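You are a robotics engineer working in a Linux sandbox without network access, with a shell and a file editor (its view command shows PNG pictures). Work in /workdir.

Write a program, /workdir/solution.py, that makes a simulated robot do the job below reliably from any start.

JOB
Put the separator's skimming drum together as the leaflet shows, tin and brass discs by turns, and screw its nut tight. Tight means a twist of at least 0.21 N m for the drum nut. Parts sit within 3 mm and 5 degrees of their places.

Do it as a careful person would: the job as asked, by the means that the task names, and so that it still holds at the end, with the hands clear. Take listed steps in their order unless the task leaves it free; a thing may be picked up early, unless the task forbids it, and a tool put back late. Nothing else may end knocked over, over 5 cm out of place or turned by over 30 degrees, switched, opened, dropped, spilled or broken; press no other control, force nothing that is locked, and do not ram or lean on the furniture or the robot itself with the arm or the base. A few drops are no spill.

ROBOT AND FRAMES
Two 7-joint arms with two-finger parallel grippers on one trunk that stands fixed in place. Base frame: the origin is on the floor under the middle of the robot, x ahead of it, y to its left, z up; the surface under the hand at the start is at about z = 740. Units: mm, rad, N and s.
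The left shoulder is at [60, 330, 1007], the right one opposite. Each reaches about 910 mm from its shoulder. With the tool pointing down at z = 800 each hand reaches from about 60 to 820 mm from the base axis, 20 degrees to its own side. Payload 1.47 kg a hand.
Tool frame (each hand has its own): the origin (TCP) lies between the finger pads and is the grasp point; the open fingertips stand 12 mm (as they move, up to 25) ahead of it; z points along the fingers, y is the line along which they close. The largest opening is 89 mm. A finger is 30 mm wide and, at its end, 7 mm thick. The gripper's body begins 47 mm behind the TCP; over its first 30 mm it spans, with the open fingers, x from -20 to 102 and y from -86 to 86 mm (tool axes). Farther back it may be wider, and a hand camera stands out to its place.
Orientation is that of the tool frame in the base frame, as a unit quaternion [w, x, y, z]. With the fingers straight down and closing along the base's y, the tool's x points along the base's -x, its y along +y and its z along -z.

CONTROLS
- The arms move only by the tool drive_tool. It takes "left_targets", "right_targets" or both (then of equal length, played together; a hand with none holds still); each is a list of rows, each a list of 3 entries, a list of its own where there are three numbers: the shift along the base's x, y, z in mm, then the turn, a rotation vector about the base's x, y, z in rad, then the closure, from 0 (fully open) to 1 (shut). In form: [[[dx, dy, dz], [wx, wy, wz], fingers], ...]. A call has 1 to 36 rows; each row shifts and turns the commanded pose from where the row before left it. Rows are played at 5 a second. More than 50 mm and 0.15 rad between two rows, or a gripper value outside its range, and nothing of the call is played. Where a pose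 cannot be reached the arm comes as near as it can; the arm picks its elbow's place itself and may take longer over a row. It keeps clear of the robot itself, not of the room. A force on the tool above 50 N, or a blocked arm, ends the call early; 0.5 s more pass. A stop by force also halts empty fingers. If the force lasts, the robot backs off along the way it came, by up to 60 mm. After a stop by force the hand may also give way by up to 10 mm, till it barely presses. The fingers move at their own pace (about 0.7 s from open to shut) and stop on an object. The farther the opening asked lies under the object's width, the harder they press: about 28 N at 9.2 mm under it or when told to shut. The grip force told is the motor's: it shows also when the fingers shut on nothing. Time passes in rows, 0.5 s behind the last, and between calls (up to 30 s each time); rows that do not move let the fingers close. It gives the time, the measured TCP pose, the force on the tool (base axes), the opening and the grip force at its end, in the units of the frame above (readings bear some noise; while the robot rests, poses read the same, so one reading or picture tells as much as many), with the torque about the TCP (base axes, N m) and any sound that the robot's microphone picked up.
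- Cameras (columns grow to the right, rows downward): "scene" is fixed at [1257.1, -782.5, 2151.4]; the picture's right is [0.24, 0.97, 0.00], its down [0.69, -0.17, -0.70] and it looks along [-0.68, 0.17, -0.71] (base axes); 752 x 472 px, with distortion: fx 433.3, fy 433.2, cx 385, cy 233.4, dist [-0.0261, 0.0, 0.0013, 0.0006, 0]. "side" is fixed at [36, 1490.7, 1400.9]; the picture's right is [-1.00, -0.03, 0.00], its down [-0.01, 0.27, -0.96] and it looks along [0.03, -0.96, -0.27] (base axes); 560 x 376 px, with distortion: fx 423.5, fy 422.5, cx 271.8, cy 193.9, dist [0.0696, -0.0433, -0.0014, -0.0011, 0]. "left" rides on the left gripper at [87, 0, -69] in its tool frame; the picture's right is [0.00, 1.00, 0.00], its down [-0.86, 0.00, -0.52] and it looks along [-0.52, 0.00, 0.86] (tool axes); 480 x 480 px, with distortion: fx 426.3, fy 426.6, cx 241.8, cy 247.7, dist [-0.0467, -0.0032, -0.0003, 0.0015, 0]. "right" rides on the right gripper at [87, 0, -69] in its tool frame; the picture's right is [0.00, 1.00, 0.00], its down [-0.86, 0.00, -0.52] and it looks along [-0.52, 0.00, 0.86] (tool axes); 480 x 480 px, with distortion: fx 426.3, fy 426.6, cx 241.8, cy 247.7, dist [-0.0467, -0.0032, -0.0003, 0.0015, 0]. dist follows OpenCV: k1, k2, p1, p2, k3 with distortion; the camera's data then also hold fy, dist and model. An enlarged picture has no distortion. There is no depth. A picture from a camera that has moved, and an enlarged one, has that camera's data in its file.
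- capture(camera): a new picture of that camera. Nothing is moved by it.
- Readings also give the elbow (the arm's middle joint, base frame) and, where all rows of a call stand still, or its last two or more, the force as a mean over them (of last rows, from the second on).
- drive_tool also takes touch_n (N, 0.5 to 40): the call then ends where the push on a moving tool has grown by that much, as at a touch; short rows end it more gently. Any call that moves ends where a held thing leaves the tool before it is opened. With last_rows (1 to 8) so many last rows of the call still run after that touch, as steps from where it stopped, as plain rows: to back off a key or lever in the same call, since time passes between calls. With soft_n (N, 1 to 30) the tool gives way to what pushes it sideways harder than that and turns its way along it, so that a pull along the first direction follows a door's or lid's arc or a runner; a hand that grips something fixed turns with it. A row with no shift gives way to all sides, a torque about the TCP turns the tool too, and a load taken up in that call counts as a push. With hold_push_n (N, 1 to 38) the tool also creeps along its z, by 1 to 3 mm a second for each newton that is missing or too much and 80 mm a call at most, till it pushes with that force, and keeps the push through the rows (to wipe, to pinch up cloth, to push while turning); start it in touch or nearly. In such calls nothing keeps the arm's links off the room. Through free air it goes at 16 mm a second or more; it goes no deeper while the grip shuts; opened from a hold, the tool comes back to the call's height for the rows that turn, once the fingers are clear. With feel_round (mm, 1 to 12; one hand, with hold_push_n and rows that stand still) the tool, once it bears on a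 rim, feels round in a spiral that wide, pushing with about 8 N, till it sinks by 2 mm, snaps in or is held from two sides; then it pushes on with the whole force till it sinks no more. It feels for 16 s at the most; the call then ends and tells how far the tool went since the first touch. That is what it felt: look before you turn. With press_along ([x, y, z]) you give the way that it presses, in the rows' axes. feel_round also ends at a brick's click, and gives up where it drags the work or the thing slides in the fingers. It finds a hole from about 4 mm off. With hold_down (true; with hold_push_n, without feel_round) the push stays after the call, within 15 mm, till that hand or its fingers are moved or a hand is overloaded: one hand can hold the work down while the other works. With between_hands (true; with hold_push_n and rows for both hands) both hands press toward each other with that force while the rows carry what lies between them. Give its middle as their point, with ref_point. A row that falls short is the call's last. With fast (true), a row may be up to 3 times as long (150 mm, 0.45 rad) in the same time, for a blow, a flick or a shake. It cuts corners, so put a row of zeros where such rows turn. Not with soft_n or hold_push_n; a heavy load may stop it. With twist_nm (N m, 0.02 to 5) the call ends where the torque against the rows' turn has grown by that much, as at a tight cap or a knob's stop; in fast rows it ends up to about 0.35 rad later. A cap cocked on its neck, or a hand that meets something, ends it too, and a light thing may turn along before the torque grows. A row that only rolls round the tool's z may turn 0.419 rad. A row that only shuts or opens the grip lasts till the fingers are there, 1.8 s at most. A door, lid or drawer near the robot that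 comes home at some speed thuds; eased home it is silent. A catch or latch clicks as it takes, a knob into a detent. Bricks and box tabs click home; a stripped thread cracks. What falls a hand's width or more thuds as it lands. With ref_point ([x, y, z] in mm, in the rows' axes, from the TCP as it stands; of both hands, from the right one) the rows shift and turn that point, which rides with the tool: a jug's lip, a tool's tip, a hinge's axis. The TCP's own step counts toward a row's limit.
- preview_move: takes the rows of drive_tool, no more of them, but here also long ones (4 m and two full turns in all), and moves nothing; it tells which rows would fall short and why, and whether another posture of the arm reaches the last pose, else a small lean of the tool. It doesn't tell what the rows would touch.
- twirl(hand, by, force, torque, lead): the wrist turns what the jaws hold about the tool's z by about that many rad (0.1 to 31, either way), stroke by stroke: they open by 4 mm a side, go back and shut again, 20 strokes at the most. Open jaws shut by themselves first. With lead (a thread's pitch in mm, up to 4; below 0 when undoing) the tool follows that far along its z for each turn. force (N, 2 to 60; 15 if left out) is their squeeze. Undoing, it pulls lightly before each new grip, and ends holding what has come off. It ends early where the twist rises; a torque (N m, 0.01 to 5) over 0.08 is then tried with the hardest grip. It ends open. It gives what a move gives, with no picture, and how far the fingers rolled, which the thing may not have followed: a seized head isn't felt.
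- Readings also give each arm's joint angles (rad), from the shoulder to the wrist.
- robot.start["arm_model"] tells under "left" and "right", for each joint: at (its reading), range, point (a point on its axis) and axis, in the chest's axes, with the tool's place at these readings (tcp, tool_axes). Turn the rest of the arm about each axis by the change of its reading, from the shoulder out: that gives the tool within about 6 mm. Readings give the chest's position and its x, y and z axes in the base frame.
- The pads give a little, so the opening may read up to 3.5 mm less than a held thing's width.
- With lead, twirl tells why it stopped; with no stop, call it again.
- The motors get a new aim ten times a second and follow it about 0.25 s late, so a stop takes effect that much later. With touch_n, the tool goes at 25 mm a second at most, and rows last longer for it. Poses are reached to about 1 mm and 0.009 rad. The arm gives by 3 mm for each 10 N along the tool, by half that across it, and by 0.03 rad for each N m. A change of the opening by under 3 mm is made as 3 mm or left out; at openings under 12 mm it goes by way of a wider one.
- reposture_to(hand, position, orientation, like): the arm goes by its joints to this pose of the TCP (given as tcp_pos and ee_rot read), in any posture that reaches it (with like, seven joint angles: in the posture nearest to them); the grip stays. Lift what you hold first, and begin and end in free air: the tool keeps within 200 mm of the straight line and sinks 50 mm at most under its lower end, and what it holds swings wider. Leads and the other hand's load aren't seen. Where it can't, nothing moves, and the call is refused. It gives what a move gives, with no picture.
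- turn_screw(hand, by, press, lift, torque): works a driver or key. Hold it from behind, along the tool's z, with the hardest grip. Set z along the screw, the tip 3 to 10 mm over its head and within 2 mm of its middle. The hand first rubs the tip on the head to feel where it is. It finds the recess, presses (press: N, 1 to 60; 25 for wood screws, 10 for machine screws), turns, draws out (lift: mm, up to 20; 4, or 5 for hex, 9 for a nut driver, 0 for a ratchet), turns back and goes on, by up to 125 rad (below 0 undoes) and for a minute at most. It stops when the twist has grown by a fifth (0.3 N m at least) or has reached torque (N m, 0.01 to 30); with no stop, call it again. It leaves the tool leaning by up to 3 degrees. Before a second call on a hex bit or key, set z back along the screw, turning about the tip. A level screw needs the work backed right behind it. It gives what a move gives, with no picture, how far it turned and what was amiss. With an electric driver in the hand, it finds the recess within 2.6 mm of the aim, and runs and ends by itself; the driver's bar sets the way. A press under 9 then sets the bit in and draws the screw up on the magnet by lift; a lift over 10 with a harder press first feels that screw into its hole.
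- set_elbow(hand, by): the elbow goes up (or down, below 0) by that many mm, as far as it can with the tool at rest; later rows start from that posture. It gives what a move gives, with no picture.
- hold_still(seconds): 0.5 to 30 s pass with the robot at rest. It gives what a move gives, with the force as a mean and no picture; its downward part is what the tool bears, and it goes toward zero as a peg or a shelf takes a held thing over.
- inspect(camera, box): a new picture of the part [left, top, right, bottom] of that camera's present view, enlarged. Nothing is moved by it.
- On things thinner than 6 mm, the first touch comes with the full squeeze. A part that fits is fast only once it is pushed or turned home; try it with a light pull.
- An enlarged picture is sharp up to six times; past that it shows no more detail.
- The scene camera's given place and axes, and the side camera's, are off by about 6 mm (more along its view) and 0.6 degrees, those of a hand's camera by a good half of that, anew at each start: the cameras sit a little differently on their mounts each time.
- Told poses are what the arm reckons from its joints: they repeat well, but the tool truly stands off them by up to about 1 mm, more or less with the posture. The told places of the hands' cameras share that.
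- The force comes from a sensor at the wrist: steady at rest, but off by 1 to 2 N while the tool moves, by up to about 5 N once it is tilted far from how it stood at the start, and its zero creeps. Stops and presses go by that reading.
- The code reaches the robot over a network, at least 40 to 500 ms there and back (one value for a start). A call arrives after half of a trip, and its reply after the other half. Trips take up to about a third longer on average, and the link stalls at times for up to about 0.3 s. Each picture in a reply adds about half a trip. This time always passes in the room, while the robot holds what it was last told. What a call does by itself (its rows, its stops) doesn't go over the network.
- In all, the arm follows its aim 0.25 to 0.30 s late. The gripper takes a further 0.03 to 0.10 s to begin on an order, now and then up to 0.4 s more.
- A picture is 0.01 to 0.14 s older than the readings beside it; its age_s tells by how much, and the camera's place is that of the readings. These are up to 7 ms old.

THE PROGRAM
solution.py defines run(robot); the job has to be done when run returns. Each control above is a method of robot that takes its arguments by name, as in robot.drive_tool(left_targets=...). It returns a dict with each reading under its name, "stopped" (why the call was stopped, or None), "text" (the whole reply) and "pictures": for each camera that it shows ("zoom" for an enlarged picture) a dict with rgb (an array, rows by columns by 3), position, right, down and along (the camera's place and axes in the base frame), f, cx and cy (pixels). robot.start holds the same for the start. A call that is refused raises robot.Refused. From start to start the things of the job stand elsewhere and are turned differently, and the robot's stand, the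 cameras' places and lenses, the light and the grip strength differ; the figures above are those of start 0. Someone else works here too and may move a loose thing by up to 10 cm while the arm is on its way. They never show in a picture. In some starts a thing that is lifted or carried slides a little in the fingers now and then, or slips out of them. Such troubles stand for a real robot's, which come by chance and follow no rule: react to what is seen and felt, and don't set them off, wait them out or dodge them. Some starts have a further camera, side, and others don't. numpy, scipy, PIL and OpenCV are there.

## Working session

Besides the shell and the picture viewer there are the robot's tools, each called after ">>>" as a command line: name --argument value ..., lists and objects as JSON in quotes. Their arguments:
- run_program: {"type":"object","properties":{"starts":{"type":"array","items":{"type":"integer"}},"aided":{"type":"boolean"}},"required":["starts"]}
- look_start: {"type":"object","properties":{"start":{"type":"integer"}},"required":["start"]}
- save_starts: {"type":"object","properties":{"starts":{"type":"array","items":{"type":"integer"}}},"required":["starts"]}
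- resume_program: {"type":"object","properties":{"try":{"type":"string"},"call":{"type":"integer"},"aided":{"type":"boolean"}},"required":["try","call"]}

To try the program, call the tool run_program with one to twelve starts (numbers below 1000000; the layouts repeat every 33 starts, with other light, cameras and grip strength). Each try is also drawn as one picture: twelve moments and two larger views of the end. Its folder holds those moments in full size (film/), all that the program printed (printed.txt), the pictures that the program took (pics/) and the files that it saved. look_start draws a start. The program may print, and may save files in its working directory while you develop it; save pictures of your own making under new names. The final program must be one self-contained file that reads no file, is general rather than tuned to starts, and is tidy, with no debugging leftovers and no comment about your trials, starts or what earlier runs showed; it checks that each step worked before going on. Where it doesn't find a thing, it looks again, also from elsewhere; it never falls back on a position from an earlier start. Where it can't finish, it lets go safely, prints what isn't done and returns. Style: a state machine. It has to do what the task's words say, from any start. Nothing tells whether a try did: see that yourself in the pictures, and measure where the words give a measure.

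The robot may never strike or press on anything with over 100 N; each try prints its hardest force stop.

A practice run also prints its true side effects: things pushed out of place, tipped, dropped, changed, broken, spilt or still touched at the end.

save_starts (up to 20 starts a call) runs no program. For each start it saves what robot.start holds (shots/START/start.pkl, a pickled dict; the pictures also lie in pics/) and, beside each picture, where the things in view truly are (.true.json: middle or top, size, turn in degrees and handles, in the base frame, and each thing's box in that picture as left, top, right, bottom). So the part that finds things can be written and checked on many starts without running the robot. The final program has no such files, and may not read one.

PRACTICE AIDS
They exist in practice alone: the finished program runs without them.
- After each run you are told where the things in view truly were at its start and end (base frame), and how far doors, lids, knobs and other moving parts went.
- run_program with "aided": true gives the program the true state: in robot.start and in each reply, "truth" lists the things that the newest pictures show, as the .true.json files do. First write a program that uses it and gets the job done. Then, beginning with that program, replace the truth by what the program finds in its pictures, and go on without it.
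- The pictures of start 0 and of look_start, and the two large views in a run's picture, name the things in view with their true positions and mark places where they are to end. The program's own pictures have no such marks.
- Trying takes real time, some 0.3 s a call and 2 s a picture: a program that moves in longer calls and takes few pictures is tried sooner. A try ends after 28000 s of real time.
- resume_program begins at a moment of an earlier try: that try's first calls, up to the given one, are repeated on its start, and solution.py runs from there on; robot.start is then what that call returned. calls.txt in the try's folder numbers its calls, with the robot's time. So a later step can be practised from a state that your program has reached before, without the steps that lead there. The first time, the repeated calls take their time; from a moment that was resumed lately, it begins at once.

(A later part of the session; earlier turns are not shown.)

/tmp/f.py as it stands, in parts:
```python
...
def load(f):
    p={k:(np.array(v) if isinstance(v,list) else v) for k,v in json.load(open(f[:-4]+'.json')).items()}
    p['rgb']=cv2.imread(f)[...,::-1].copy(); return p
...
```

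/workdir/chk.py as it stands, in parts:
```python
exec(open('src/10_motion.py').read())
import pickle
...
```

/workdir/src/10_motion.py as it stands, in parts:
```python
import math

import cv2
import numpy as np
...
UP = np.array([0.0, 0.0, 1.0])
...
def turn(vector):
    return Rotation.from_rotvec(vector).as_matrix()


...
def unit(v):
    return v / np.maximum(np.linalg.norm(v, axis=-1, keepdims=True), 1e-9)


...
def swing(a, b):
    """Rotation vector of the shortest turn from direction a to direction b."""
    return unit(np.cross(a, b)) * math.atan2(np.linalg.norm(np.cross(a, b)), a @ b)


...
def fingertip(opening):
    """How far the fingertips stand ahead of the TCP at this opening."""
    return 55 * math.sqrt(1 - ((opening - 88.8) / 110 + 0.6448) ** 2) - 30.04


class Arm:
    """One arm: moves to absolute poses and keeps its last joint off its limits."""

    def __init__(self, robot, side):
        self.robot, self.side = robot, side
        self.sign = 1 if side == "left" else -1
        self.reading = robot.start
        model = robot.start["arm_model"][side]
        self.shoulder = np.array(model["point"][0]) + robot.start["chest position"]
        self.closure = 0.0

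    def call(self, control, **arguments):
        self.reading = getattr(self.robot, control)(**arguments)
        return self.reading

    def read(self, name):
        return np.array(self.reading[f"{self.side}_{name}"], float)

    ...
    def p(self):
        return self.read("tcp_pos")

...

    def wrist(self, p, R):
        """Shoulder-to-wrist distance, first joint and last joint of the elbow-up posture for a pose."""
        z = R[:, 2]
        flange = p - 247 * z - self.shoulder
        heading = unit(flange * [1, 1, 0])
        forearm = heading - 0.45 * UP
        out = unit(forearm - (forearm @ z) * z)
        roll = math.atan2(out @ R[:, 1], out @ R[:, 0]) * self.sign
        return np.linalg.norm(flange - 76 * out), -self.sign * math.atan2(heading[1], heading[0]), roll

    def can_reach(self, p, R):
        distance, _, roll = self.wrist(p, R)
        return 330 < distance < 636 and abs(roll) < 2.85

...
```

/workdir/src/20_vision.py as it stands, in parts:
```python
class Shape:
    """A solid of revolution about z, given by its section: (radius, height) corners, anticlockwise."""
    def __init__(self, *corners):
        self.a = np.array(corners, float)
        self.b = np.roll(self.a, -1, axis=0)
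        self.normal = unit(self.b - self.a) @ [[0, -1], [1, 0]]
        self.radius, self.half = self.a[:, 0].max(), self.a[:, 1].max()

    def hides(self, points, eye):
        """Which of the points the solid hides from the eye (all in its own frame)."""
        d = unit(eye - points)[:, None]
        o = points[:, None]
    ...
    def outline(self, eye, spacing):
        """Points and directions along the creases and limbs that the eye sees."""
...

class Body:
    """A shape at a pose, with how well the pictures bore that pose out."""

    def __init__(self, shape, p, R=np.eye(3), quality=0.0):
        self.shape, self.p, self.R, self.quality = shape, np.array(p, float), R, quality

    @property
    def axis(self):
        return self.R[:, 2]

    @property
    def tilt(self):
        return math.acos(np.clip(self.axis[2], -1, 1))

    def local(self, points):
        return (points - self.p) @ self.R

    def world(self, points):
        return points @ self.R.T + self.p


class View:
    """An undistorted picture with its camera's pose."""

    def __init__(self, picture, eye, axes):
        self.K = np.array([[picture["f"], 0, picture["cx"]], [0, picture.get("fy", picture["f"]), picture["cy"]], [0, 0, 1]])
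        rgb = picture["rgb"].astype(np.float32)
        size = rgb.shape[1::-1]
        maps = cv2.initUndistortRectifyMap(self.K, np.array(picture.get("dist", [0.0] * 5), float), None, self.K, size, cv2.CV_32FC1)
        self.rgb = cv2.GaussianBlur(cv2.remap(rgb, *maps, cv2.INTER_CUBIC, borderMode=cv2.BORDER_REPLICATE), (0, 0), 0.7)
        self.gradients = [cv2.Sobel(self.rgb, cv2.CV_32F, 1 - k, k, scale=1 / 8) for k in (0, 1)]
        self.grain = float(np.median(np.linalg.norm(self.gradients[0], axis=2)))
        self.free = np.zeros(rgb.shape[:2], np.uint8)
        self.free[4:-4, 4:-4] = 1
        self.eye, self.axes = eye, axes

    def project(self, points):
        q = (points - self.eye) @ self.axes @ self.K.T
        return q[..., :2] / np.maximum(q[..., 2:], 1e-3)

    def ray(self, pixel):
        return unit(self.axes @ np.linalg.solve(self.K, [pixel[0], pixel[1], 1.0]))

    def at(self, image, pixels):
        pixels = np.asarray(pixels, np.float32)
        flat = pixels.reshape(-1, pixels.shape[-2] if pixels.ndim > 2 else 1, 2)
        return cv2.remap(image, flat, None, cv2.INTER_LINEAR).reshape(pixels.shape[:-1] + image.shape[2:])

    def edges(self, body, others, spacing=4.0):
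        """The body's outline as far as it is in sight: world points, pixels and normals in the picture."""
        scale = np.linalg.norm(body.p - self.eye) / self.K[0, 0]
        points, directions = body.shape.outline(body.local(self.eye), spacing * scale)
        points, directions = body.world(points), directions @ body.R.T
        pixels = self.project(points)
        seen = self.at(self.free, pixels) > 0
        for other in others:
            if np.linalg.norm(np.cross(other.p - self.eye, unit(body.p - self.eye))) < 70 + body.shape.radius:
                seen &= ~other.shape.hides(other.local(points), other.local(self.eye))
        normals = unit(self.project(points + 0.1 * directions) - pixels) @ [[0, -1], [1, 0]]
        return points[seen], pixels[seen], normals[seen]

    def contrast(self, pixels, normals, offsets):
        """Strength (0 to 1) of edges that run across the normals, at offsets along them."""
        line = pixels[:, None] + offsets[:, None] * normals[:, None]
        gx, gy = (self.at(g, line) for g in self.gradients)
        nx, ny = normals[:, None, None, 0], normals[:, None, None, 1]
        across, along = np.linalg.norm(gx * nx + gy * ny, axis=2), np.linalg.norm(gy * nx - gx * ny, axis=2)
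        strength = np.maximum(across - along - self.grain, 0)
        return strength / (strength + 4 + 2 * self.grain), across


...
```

View /workdir/view/m.png

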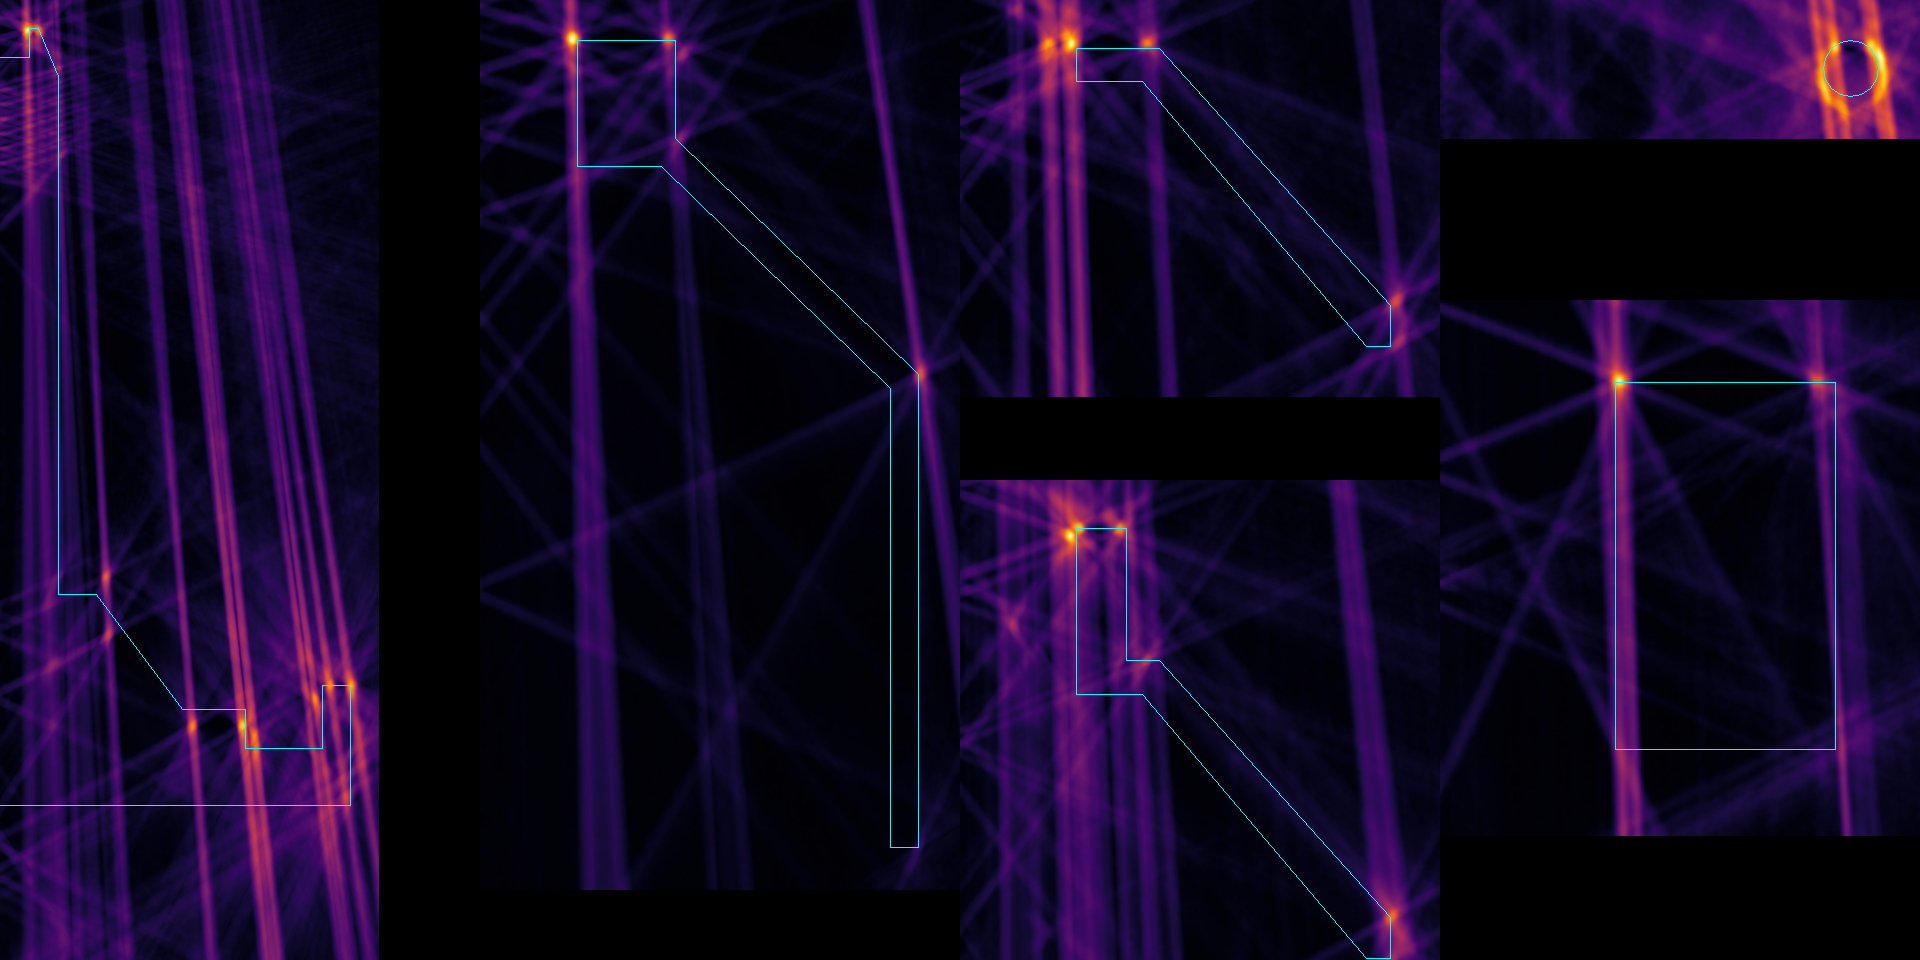

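```bash
cd /workdir; python3 - <<'EOF'
s=open('src/10_motion.py').read()
s=s.replace('''class Arm:
''','''def hand_boxes(opening):
    """The hand as boxes (low and high corner, tool frame); the first six are the fingers and their links."""
    w, t = opening / 2, fingertip(opening)
    finger = np.array([[[-15, w, t - 62], [15, w + 7, t]], [[-13, w, t - 62], [13, w + 17, t - 21]],
                       [[-11, w, -85], [11, w + 42, t - 45]]])
    rest = [[[-27, -50, -150], [27, 50, -47]], [[30, -14, -115], [102, 14, -64]],
            [[-52, -17, -115], [-20, 17, -79]], [[-45, -45, -260], [45, 45, -150]]]
    return np.concatenate([finger, np.sort(finger * [1, -1, 1], axis=1), rest])


class Arm:
''')
s=s.replace("330 < distance < 636 and abs(roll) < 2.85","330 < distance < 641 and abs(roll) < 2.7")
open('src/10_motion.py','w').write(s)
s=open('src/20_vision.py').read()
a=s.index('class View:'); 
s=s[:a]+'''class View:
    """A hand camera's picture, undistorted, with the pose and opening of the hand that took it."""

    def __init__(self, picture, p, R, opening, mount):
        self.p, self.R, self.fingers = p, R, hand_boxes(opening)[:6]
        self.set_mount(mount)
        self.K = np.array([[picture["f"], 0, picture["cx"]], [0, picture.get("fy", picture["f"]), picture["cy"]], [0, 0, 1]])
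        rgb = picture["rgb"].astype(np.float32)
        self.size = rgb.shape[1::-1]
        maps = cv2.initUndistortRectifyMap(self.K, np.array(picture.get("dist", [0.0] * 5), float), None, self.K, self.size, cv2.CV_32FC1)
        self.rgb = cv2.GaussianBlur(cv2.remap(rgb, *maps, cv2.INTER_CUBIC, borderMode=cv2.BORDER_REPLICATE), (0, 0), 0.7)
        self.gradients = [cv2.Sobel(self.rgb, cv2.CV_32F, 1 - k, k, scale=1 / 8) for k in (0, 1)]
        self.grain = float(np.median(np.linalg.norm(self.gradients[0], axis=2)))

    def set_mount(self, mount):
        self.eye, self.axes = self.p + self.R @ mount[0], self.R @ mount[1]

    def project(self, points):
        q = (points - self.eye) @ self.axes @ self.K.T
        return q[..., :2] / np.maximum(q[..., 2:], 1e-3)

    def point_at(self, pixel, height):
        ray = self.axes @ np.linalg.solve(self.K, [pixel[0], pixel[1], 1.0])
        return self.eye + ray * (height - self.eye[2]) / ray[2]

    def at(self, image, pixels):
        flat = np.asarray(pixels, np.float32).reshape(len(pixels), -1, 2)
        return cv2.remap(image, flat, None, cv2.INTER_LINEAR).reshape(pixels.shape[:-1] + image.shape[2:])

    def sees(self, points, others):
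        """Which points are in the picture and hidden neither by the fingers nor by the other bodies."""
        pixels = self.project(points)
        seen = ((pixels > 4) & (pixels < np.subtract(self.size, 5))).all(1)
        eye = (self.eye - self.p) @ self.R
        crossings = (self.fingers - eye) / ((points - self.eye) @ self.R + 1e-9)[:, None, None]
        entry, leave = crossings.min(2).max(2), crossings.max(2).min(2)
        seen &= ~((entry < leave) & (entry < 0.98) & (leave > 0)).any(1)
        for other in others:
            off = np.linalg.norm(np.cross(other.p - self.eye, unit(points - self.eye)), axis=1)
            near = seen & (off < other.shape.radius + other.shape.half)
            if near.any():
                seen[near] = ~other.shape.hides(other.local(points[near]), other.local(self.eye))
        return seen

    def edges(self, body, others):
        """The body's outline as far as it is in sight: world points, pixels and normals in the picture."""
        spacing = 4 * np.linalg.norm(body.p - self.eye) / self.K[0, 0]
        points, directions = body.shape.outline(body.local(self.eye), spacing)
        points, directions = body.world(points), directions @ body.R.T
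        seen = self.sees(points, others)
        points, directions = points[seen], directions[seen]
        pixels = self.project(points)
        return points, pixels, unit(self.project(points + 0.1 * directions) - pixels) @ [[0, -1], [1, 0]]

    def contrast(self, pixels, normals, offsets):
        """Edges that run across the normals, at offsets along them: their strength (0 to 1) and steepness."""
        line = pixels[:, None] + offsets[:, None] * normals[:, None]
        gx, gy = (self.at(g, line) for g in self.gradients)
        nx, ny = normals[:, None, None, 0], normals[:, None, None, 1]
        across, along = np.linalg.norm(gx * nx + gy * ny, axis=2), np.linalg.norm(gy * nx - gx * ny, axis=2)
        strength = np.maximum(across - along - self.grain, 0)
        return strength / (strength + 4 + 2 * self.grain), across

    def colour(self, body, others=()):
        """The name of the colour that most of the body's visible surface has."""
        points = body.shape.surface[~body.shape.hides(body.shape.surface, body.local(self.eye))]
        points = body.world(points)
        points = points[self.sees(points, others)]
        if len(points) < 10:
            return None
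        r, g, b = self.at(self.rgb, self.project(points)).T + 4
        for name, votes in (("red", g < 0.5 * r), ("blue", b > 1.45 * r), ("yellow", b < 0.42 * g + 0.02 * r), ("grey", b > 0.74 * g)):
            if votes.mean() > 0.45:
                return name
        return None

    def circles(self, radius, height):
        """Places where a picture from above suggests a level circle of this radius at about this height."""
        gx, gy = self.gradients
        field = np.stack([(gx * gx - gy * gy).sum(2), 2 * (gx * gy).sum(2)])
        steep = np.hypot(*field) ** 0.5
        field /= (steep + 1e-3) * (steep + 4 + 2 * self.grain)
        r = self.K[0, 0] * radius / (self.eye[2] - height)
        y, x = np.mgrid[-int(r) - 5:int(r) + 6, -int(r) - 5:int(r) + 6]
        ring = np.exp(-((np.hypot(x, y) - r) / (1 + 0.04 * r)) ** 2)
        ring = ring / ring.sum() * np.exp(2j * np.arctan2(y, x))
        votes = sum(cv2.filter2D(f, -1, k, borderType=cv2.BORDER_CONSTANT) for f, k in zip(field, (ring.real, ring.imag)))
        peaks = np.argwhere((votes == cv2.dilate(votes, np.ones((int(r), int(r))))) & (votes > 0.08))
        peaks = sorted(peaks, key=lambda peak: -votes[tuple(peak)])[:14]
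        return [self.point_at(peak[::-1], height) for peak in peaks]


def fit(body, views, doubt, others=()):
    """Fit a body's pose to the edges in the views. doubt: mm across and along the first view, rad of tilt."""
    sight = turn(swing(UP, unit(body.p - views[0].eye))).T
    doubt = np.array(doubt, float)[[0, 0, 1, 2, 2]] + 1e-6
    start, random = body, np.random.default_rng(0)
    for wide in (True, False, False):
        slopes, strengths, steeps = [], [], []
        offsets = np.arange(-40, 40.1, 1.0) if wide else np.arange(-4, 4.1, 0.5)
        tilts = body.R.T[:2]
        for view in views:
            points, pixels, normals = view.edges(body, others)
            if len(points):
                moves = [*sight, *(np.cross(w, points - body.p) for w in tilts)]
                slopes.append(np.stack([((view.project(points + m / 100) - pixels) * normals).sum(1) for m in moves], 1) * 100 * doubt)
                strength, steep = view.contrast(pixels, normals, offsets)
                strengths.append(strength)
                steeps.append(steep)
        if sum(map(len, slopes)) < 25:
            return replace(body, quality=0.0)
        slopes, strengths, steeps = map(np.concatenate, (slopes, strengths, steeps))
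        rows = np.arange(len(slopes))
        if wide:
            steps, quality = np.zeros((20, 5)), 0.0
            for width, blur in ((1.0, 2.5), (0.45, 1.7), (0.2, 1.1), (0.08, 0.6)):
                table = cv2.GaussianBlur(strengths, (0, 1), blur)
                trials = np.concatenate([steps, np.repeat(steps, 60, 0) + width * random.standard_normal((1200, 5))])
                index = np.clip(np.rint(trials @ slopes.T + 40).astype(int), 0, 80)
                steps = trials[np.argsort(0.002 * (trials ** 2).sum(1) - table[rows, index].mean(1))[:20]]
            step = steps[0]
        else:
            peaks = (steeps[:, 1:-1] >= steeps[:, :-2]) & (steeps[:, 1:-1] > steeps[:, 2:])
            best = np.argmax(peaks * strengths[:, 1:-1] * np.exp(-(offsets[1:-1] / 2.5) ** 2), 1)
            low, mid, high = (steeps[rows, best + k] for k in range(3))
            found = offsets[best + 1] + 0.25 * np.clip((high - low) / np.maximum(2 * mid - low - high, 1e-6), -1, 1)
            weight = strengths[rows, best + 1] * peaks[rows, best]
            gone = np.r_[sight @ (body.p - start.p), tilts @ swing(start.axis, body.axis)] / doubt
            step = np.zeros(5)
            for tolerance in (2.0, 1.0, 0.7, 0.7):
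                w = weight / (1 + ((found - slopes @ step) / tolerance) ** 2) ** 2
                step = np.linalg.solve((slopes.T * w) @ slopes + np.eye(5), (slopes.T * w) @ found - gone)
            quality = float(np.mean((weight > 0.2) & (np.abs(found - slopes @ step) < 1.0)))
        step = step * doubt
        body = replace(body, p=body.p + step[:3] @ sight, R=turn(step[3:] @ tilts) @ body.R, quality=quality)
    return body
'''
a=s.index('class Body:'); b=s.index('    @property\n    def axis')
s=s[:a]+'''@dataclass(eq=False)
class Body:
    """A kind of thing at a pose, with how well the pictures bore that pose out (0 to 1)."""

    kind: "Kind"
    p: np.ndarray
    R: np.ndarray = field(default_factory=lambda: np.eye(3))
    quality: float = 0.0

    @property
    def shape(self):
        return self.kind.shape

'''+s[b:]
s=s.replace('''        self.radius, self.half = self.a[:, 0].max(), self.a[:, 1].max()
''','''        self.radius, self.half = self.a[:, 0].max(), self.a[:, 1].max()
        section = np.concatenate([np.linspace(a, b, 1 + int(math.dist(a, b) / 5), endpoint=False) for a, b in zip(self.a, self.b)])
        self.surface = np.array([(r * math.cos(t), r * math.sin(t), z) for r, z in section
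                                 for t in np.linspace(0, 2 * math.pi, 6 + int(r), endpoint=False)])
''')
s=s.replace("field = np.stack([(gx","bearing = np.stack([(gx").replace("np.hypot(*field)","np.hypot(*bearing)").replace("        field /= ","        bearing /= ").replace("zip(field,","zip(bearing,")
open('src/20_vision.py','w').write(s)
s=open('src/10_motion.py').read()
s=s.replace("import math\n","import math\nfrom dataclasses import dataclass, field, replace\n")
open('src/10_motion.py','w').write(s)
EOF
cat > src/25_shapes.py <<'EOF'


@dataclass(eq=False)
class Kind:
    name: str
    colour: str
    shape: Shape
    rim: tuple = (0, 0)      # radius and height of the circle by which it is spotted from above
    band: float = 0.0        # height at which the fingers take it
    width: float = 0.0       # opening of the fingers on it
    depth: float = 0.0       # how far the fingertips go past that height where there is room


CONE = Shape((7.6, 6.5), (11.5, 6.5), (25.5, -9), (27.1, -9), (27.1, -6.4), (12.3, 9), (7.6, 9))
RING = Kind("sealing ring", "red", Shape(*[(30.5 + 2 * math.cos(a), 2 * math.sin(a)) for a in np.arange(16) * math.pi / 8]),
            (30.5, 0), 0, 8.4, 2)
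TIN = Kind("tin disc", "grey", CONE, (27, -7), -7.7, 54, 6)
BRASS = replace(TIN, name="brass disc", colour="yellow")
DIVIDER = Kind("dividing disc", "blue", Shape((7.6, 2.5), (11.5, 2.5), (25.5, -13), (27.1, -13), (27.1, -10.4), (12.3, 5),
                                              (10.7, 5), (10.7, 13), (7.8, 13)), (27, -11), -11.7, 54, 6)
HOOD = Kind("drum hood", "grey", Shape((7.6, 21), (14, 21), (31, 4), (31, -29), (32.5, -29), (32.5, 4.8), (15, 21.8),
                                       (15, 28.4), (14.5, 29), (7.6, 29)), (32.5, 5), -6, 65, 10)
NUT = Kind("drum nut", "yellow", Shape((7.3, -6.5), (14.7, -6.5), (14.7, 6.5), (7.3, 6.5)), (14.7, 6), 0, 29.5, 5)
FOOT = Kind("drum foot", "grey", Shape((0, -32.4), (36.8, -32.4), (37.5, -30), (37.5, -20.7), (35.3, -20.7), (33.8, -22.2),
                                       (33.8, -27.5), (27.5, -27.5), (26.3, -25), (21, -25), (12, -15.5), (12, -9.5), (7, -9.5),
                                       (7, 42.5), (4.9, 47.5), (3.8, 47.5), (0, 44)), (37.5, -21))
PEG = Kind("peg", "wood", Shape((0, -17), (10.5, -17), (10.5, 12), (6.3, 12), (6.3, 15), (4.2, 17), (0, 17)))
EOF
cat > dev.py <<'EOF'
import glob,json,pickle,os,time,sys
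for f in sorted(glob.glob('/workdir/src/[0-9]*.py')): exec(compile(open(f).read(),f,'exec'))
np.set_printoptions(precision=2,suppress=True,linewidth=170)
MOUNT=(np.array([87,0,-70.]),Rotation.from_matrix(np.array([[0,1,0],[-0.856,0,-0.517],[-0.517,0,0.856]]).T).as_matrix())
def mnt(corr): return (MOUNT[0]+MOUNT[1]@corr[:3],MOUNT[1]@turn(corr[3:6]))
def loadpic(f,opening=88.8,corr=np.zeros(6)):
    j=json.load(open(f[:-4]+'.json')); j['rgb']=cv2.imread(f)[:,:,::-1].copy()
    ax=Rotation.from_matrix(np.array([j['right'],j['down'],j['along']]).T).as_matrix()
    R=ax@MOUNT[1].T; return View(j,np.array(j['position'])-R@MOUNT[0],R,opening,mnt(corr))
def mkview(e,corr=None): return View(e['pic'],e['p'],e['R'],float(e['opening']),e.get('mount',MOUNT) if corr is None else mnt(corr))
def draw(v,bodies,others=(),box=None,txt='',size=480):
    if box is None: c=np.array(v.size)/2-0.5; h=v.size[0]/2
    else: c=v.project(box[0]); h=box[1]*v.K[0,0]/np.linalg.norm(box[0]-v.eye)
    z=size/2/h; M=np.array([[z,0,size/2-c[0]*z],[0,z,size/2-c[1]*z]])
    im=cv2.warpAffine(np.clip(v.rgb,0,255).astype(np.uint8)[:,:,::-1].copy(),M,(size,size),flags=cv2.INTER_CUBIC)
    for b in bodies:
        _,px,_=v.edges(b,[o for o in list(others)+list(bodies) if o is not b])
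        for u in px@M[:,:2].T+M[:,2]: cv2.circle(im,tuple(int(t) for t in np.rint(u*16)),16,(255,0,255),-1,cv2.LINE_AA,4)
    cv2.putText(im,txt,(4,16),0,0.5,(0,0,0),3); cv2.putText(im,txt,(4,16),0,0.5,(0,255,255),1)
    return im
def mont(ims,n,name='view/m.png',size=None):
    ims=list(ims)
    if size: ims=[cv2.resize(i,(size,size),interpolation=cv2.INTER_AREA) for i in ims]
    while len(ims)%n: ims.append(np.zeros_like(ims[0]))
    cv2.imwrite(name,np.vstack([np.hstack(ims[i:i+n]) for i in range(0,len(ims),n)]))
EOF
cat > v4.py <<'EOF'
from dev import *
for f in ['runs/019_start2/pics/007_left.png','runs/019_start2/pics/009_left.png']:
    v=loadpic(f); t=time.time()
    for k,z in ((FOOT,800),(HOOD,781),(TIN,775),(DIVIDER,779),(RING,762),(NUT,758.5)):
        out=[]
        for c in v.circles(k.rim[0],z+k.rim[1]):
            b=fit(Body(k,c-k.rim[1]*UP),[v],(3,10,0.02)); out.append((round(b.quality,2),v.colour(b),b.p.round().astype(int).tolist()))
        print(k.name,*sorted(out,key=lambda o:-o[0])[:9])
    print(time.time()-t)
log=pickle.load(open('runs/020_start0/log.pkl','rb'))
for side in('left','right'):
    es=[e for e in log if e['tag']=='cal' and e['side']==side]
    for sub,zt in (([0,1,2,3,4,5,6],0),([0,1,2,3,4,5,6],1),([0,1,2,5],1),([0,1,2,3,5],1)):
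        x=np.zeros(9); vs=[mkview(es[i]) for i in sub]
        for it in range(2):
            obs=[]
            for v in vs:
                v.set_mount(mnt(x)); b=fit(Body(FOOT,[600,10,800]+x[6:]),[v],(4,6,0) if it==0 else (1,1,0)); obs.append((v.project(b.world(np.array([[0,0,47.],[0,0,-22]]))),b.quality))
            def res(x):
                r=[]; P=np.array([[600,10,847],[600,10,778.]])+x[6:]
                for v,(u,q) in zip(vs,obs):
                    v.set_mount(mnt(x)); r.append((v.project(P)-u)*np.linalg.norm(P-v.eye,axis=1)[:,None]/426)
                return np.r_[np.ravel(r)/0.3,x[:3]/4,x[3:6]/0.007,x[8]*zt/0.1]
            r=least_squares(res,x); x=r.x
        m=mnt(x); tcp=(np.array([0,0,10.])-m[0])@m[1]
        print(side,x[:3],np.degrees(x[3:6]),x[6:],'rms %.2f'%(np.sqrt(np.mean(r.fun[:-7]**2))*0.3),'tcp in cam',tcp,[round(q,2) for u,q in obs])
EOF
python3 v4.py
```

```text
drum foot (0.63, 'grey', [601, 9, 809]) (0.33, None, [737, 129, 780]) (0.32, 'grey', [642, 125, 804]) (0.29, 'grey', [734, -94, 796]) (0.26, 'grey', [642, 217, 800]) (0.24, 'grey', [560, 226, 800]) (0.22, 'grey', [549, 137, 781]) (0.22, 'grey', [851, 85, 784]) (0.22, None, [636, -106, 787])
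drum hood (0.8, 'grey', [731, -85, 791]) (0.56, 'grey', [605, 12, 796]) (0.45, 'grey', [556, 221, 772]) (0.41, None, [735, 124, 784]) (0.41, 'grey', [640, 225, 757]) (0.36, 'grey', [642, 131, 778]) (0.34, None, [644, -112, 767]) (0.31, 'grey', [549, 130, 758]) (0.29, 'grey', [843, 85, 780])
tin disc (0.97, 'grey', [557, 125, 784]) (0.92, 'yellow', [641, -107, 783]) (0.87, 'grey', [557, 216, 784]) (0.87, 'grey', [642, 125, 785]) (0.84, 'grey', [643, 215, 785]) (0.78, 'grey', [598, 7, 776]) (0.66, None, [730, 127, 797]) (0.28, 'grey', [732, -87, 780]) (0.24, None, [570, -91, 775])
dividing disc (0.75, 'grey', [557, 216, 786]) (0.74, 'grey', [557, 125, 788]) (0.67, 'yellow', [641, -107, 786]) (0.66, 'grey', [642, 125, 789]) (0.62, 'grey', [598, 7, 780]) (0.58, 'grey', [643, 215, 790]) (0.54, None, [730, 127, 802]) (0.31, 'grey', [562, 265, 779]) (0.28, None, [569, -91, 779])
sealing ring (0.99, None, [732, 129, 772]) (0.78, 'grey', [552, 128, 761]) (0.73, 'grey', [553, 221, 762]) (0.66, None, [639, -114, 760]) (0.59, 'grey', [640, 127, 761]) (0.59, 'grey', [641, 221, 764]) (0.56, 'grey', [594, 12, 777]) (0.34, 'grey', [849, 107, 766]) (0.27, 'grey', [847, 24, 753])
drum nut (0.67, 'yellow', [777, 38, 760]) (0.5, 'grey', [638, 232, 759]) (0.43, 'grey', [738, -108, 766]) (0.35, None, [626, -96, 759]) (0.34, 'grey', [860, 93, 758]) (0.32, 'yellow', [647, -100, 757]) (0.31, 'grey', [837, 14, 763]) (0.29, 'grey', [657, 204, 761]) (0.23, 'grey', [730, -77, 761])
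1.2597243785858154
drum foot (0.68, 'grey', [603, 10, 810]) (0.31, None, [740, 129, 778]) (0.27, 'grey', [734, -91, 810]) (0.27, 'grey', [649, 219, 791]) (0.24, None, [648, -110, 798]) (0.23, 'grey', [554, 218, 793]) (0.22, 'grey', [635, 132, 775]) (0.22, None, [637, -116, 794]) (0.21, 'grey', [555, 134, 784])
drum hood (0.81, 'grey', [733, -86, 789]) (0.49, 'grey', [607, 12, 794]) (0.41, 'grey', [640, 127, 745]) (0.36, None, [738, 131, 755]) (0.32, 'grey', [559, 217, 779]) (0.29, 'grey', [641, 224, 757]) (0.29, 'grey', [550, 124, 762]) (0.28, None, [646, -111, 774]) (0.24, None, [556, -106, 780])
tin disc (0.91, 'grey', [644, 125, 784]) (0.86, 'grey', [559, 125, 785]) (0.83, 'grey', [645, 215, 784]) (0.8, 'grey', [599, 7, 780]) (0.75, 'yellow', [642, -107, 782]) (0.72, 'grey', [559, 216, 783]) (0.61, None, [733, 126, 794]) (0.49, 'yellow', [555, -110, 777]) (0.29, 'grey', [726, -71, 790])
dividing disc (0.7, 'grey', [559, 216, 787]) (0.69, 'yellow', [642, -108, 785]) (0.67, 'grey', [559, 125, 788]) (0.66, 'grey', [644, 125, 788]) (0.65, 'grey', [600, 7, 784]) (0.61, 'grey', [645, 215, 788]) (0.52, None, [732, 126, 798]) (0.39, None, [553, -111, 777]) (0.27, 'grey', [727, -76, 776])
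sealing ring (0.9, 'red', [734, 129, 772]) (0.72, None, [641, -113, 765]) (0.7, 'grey', [553, 127, 764]) (0.62, 'grey', [641, 127, 763]) (0.6, 'grey', [642, 221, 764]) (0.47, 'grey', [595, 12, 775]) (0.47, 'grey', [551, 224, 756]) (0.29, 'grey', [736, -98, 764]) (0.29, 'grey', [731, -81, 763])
drum nut (0.72, 'yellow', [778, 38, 760]) (0.67, 'yellow', [777, 38, 764]) (0.65, 'grey', [634, 134, 733]) (0.43, 'grey', [635, 238, 753]) (0.33, 'grey', [651, 108, 762]) (0.3, None, [627, -101, 758]) (0.26, 'grey', [571, 213, 761]) (0.25, 'yellow', [648, -101, 759]) (0.25, 'grey', [559, 113, 758])
1.1490967273712158
left [-1.77  0.5   6.45] [-0.26  0.05  0.04] [-0.27 -0.01 -0.23] rms 0.19 tcp in cam [  1.69  32.12 107.16] [0.73, 0.81, 0.87, 0.74, 0.8, 0.9, 0.78]
left [-1.75  0.66  6.36] [-0.25  0.05  0.05] [-0.28 -0.01 -0.01] rms 0.19 tcp in cam [  1.69  31.98 107.23] [0.73, 0.81, 0.87, 0.74, 0.79, 0.9, 0.78]
left [-2.03  0.41  6.18] [-0.3   0.09  0.09] [-0.21 -0.06  0.  ] rms 0.11 tcp in cam [  1.92  32.13 107.45] [0.74, 0.81, 0.88, 0.91]
left [-1.97  0.45  6.29] [-0.3   0.08  0.09] [-0.24 -0.12  0.  ] rms 0.11 tcp in cam [  1.87  32.1  107.34] [0.74, 0.81, 0.88, 0.75, 0.91]
right [-3.22  1.67  4.7 ] [-0.2  -0.09 -0.08] [ 0.2  -0.06  0.63] rms 0.16 tcp in cam [  3.35  31.07 108.86] [0.76, 0.84, 0.88, 0.82, 0.79, 0.88, 0.8]
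right [-3.22  1.3   5.  ] [-0.22 -0.09 -0.08] [ 0.22 -0.06  0.03] rms 0.18 tcp in cam [  3.35  31.4  108.58] [0.76, 0.84, 0.89, 0.82, 0.79, 0.88, 0.8]
right [-3.25  1.16  4.92] [-0.28 -0.11  0.  ] [ 0.19 -0.16  0.  ] rms 0.07 tcp in cam [  3.46  31.43 108.68] [0.75, 0.84, 0.89, 0.89]
right [-3.28  1.15  5.03] [-0.27 -0.1   0.01] [ 0.21 -0.17  0.  ] rms 0.07 tcp in cam [  3.47  31.45 108.57] [0.75, 0.84, 0.89, 0.82, 0.89]
```

```bash
cd /workdir; python3 - <<'EOF'
s=open('src/10_motion.py').read()
s=s.replace('''        self.closure = 0.0

''','''        self.closure = 0.0
        camera = robot.start["pictures"][side]
        axes = Rotation.from_matrix(np.array([camera["right"], camera["down"], camera["along"]]).T).as_matrix()
        self.mount = self.R.T @ (camera["position"] - self.p), self.R.T @ axes

''')
s=s.replace('''    def wrist(self, p, R):''','''    @property
    def opening(self):
        return float(self.read("opening"))

    def look(self):
        picture = self.robot.capture(camera=self.side)["pictures"][self.side]
        return View(picture, self.p, self.R, self.opening, self.mount)

    def wrist(self, p, R):''')
open('src/10_motion.py','w').write(s)
s=open('src/20_vision.py').read()
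s=s.replace('("red", g < 0.5 * r)','("red", (g < 0.6 * r) & (b > 0.62 * g))')
s+='''

def dot_bearing(body, view, others=()):
    """Where a disc's three dots stand round its axis, from its own x (modulo a third of a turn), or None."""
    angles = np.arange(360) * math.pi / 180
    rings = [np.stack([r * np.cos(angles), r * np.sin(angles), np.full(360, 17.3 - 1.04 * r + 4.5 - body.shape.half + 9)], 1)
             for r in (14.8, 19.0, 23.2)]
    inner, middle, outer = (np.log(view.at(view.rgb, view.project(body.world(ring))).sum(1) + 20) for ring in rings)
    seen = view.sees(body.world(rings[1]), others) & ~body.shape.hides(rings[1], body.local(view.eye))
    around = np.min([inner, outer, np.roll(middle, 12), np.roll(middle, -12)], axis=0)
    darkness = (np.maximum(around - middle, 0) * seen).reshape(3, 120).sum(0)
    darkness = np.convolve(np.tile(darkness, 3), np.ones(9) / 9, "same")[120:240]
    if darkness.max() < 0.12:
        return None
    return float(np.angle((darkness > 0.6 * darkness.max()) * darkness @ np.exp(3j * angles[:120])) / 3)
'''
open('src/20_vision.py','w').write(s)
EOF
cat > v5.py <<'EOF'
from dev import *
log=pickle.load(open('runs/020_start0/log.pkl','rb'))
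corr={'left':np.r_[-1.97,0.45,6.29,np.radians([-0.3,0.08,0.09])],'right':np.r_[-3.28,1.15,5.03,np.radians([-0.27,-0.1,0.01])]}
for name,k,p,side in(('tin',TIN,[640,125,775],'left'),('div',DIVIDER,[640,-195,779],'right')):
  for e in log:
    if e['tag']==name:
        v=mkview(e,corr[side]); b=fit(Body(k,np.array(p,float)),[v],(1,1,0.01))
        a=np.arange(720)*np.pi/360; rs=np.arange(13,26,0.1)
        P=np.stack([rs[:,None]*np.cos(a),rs[:,None]*np.sin(a),(-6.4+(27.1-rs)*1.04+9-k.shape.half)[:,None]+0*a],-1)
        I=v.at(v.rgb,v.project(b.world(P))).sum(2); D=(I<0.6*cv2.medianBlur((I/3).astype(np.uint8),101)*3.).astype(np.uint8)
        n,l,st,c=cv2.connectedComponentsWithStats(D)
        print(name,b.p-p,round(b.quality,2),[(round(c[i][0]/2,1),round(13+c[i][1]/10,1),st[i,2]/2,st[i,3]/10) for i in range(1,n) if 300<st[i,4]<1200],dot_bearing(b,v))
EOF
python3 v5.py
```

```text
tin [-0.81 -0.04  0.08] 0.94 [(np.float64(29.7), np.float64(19.1), np.float64(12.0), np.float64(3.0)), (np.float64(149.8), np.float64(19.1), np.float64(12.0), np.float64(3.0)), (np.float64(269.8), np.float64(19.1), np.float64(12.0), np.float64(2.8))] 0.5160646672666608
tin [-0.26 -0.08  0.51] 0.87 [(np.float64(29.4), np.float64(19.0), np.float64(12.5), np.float64(3.2)), (np.float64(150.2), np.float64(19.0), np.float64(12.0), np.float64(3.0)), (np.float64(269.7), np.float64(19.2), np.float64(12.0), np.float64(2.8))] 0.515791018013257
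tin [-0.51  0.05  0.35] 0.83 [(np.float64(310.2), np.float64(14.6), np.float64(26.0), np.float64(3.8)), (np.float64(357.4), np.float64(18.3), np.float64(5.5), np.float64(5.1)), (np.float64(28.9), np.float64(21.5), np.float64(46.5), np.float64(9.0)), (np.float64(150.1), np.float64(19.2), np.float64(12.5), np.float64(2.8)), (np.float64(269.3), np.float64(19.2), np.float64(12.5), np.float64(2.8)), (np.float64(310.0), np.float64(23.2), np.float64(11.5), np.float64(5.2))] 0.5226786805006578
div [-0.22 -0.34 -0.37] 0.87 [(np.float64(269.9), np.float64(19.1), np.float64(11.5), np.float64(2.8)), (np.float64(29.9), np.float64(19.2), np.float64(12.0), np.float64(2.7)), (np.float64(149.9), np.float64(19.2), np.float64(11.5), np.float64(2.7))] 0.5228269273904778
div [ 0.14 -0.26  0.12] 0.83 [(np.float64(30.2), np.float64(19.2), np.float64(12.0), np.float64(2.7)), (np.float64(149.7), np.float64(19.2), np.float64(12.0), np.float64(2.6)), (np.float64(281.0), np.float64(22.9), np.float64(12.0), np.float64(4.2))] 0.5230206621234883
div [ 0.66 -0.01  0.43] 0.84 [(np.float64(150.0), np.float64(19.3), np.float64(11.5), np.float64(2.8))] 0.49875868018794
```

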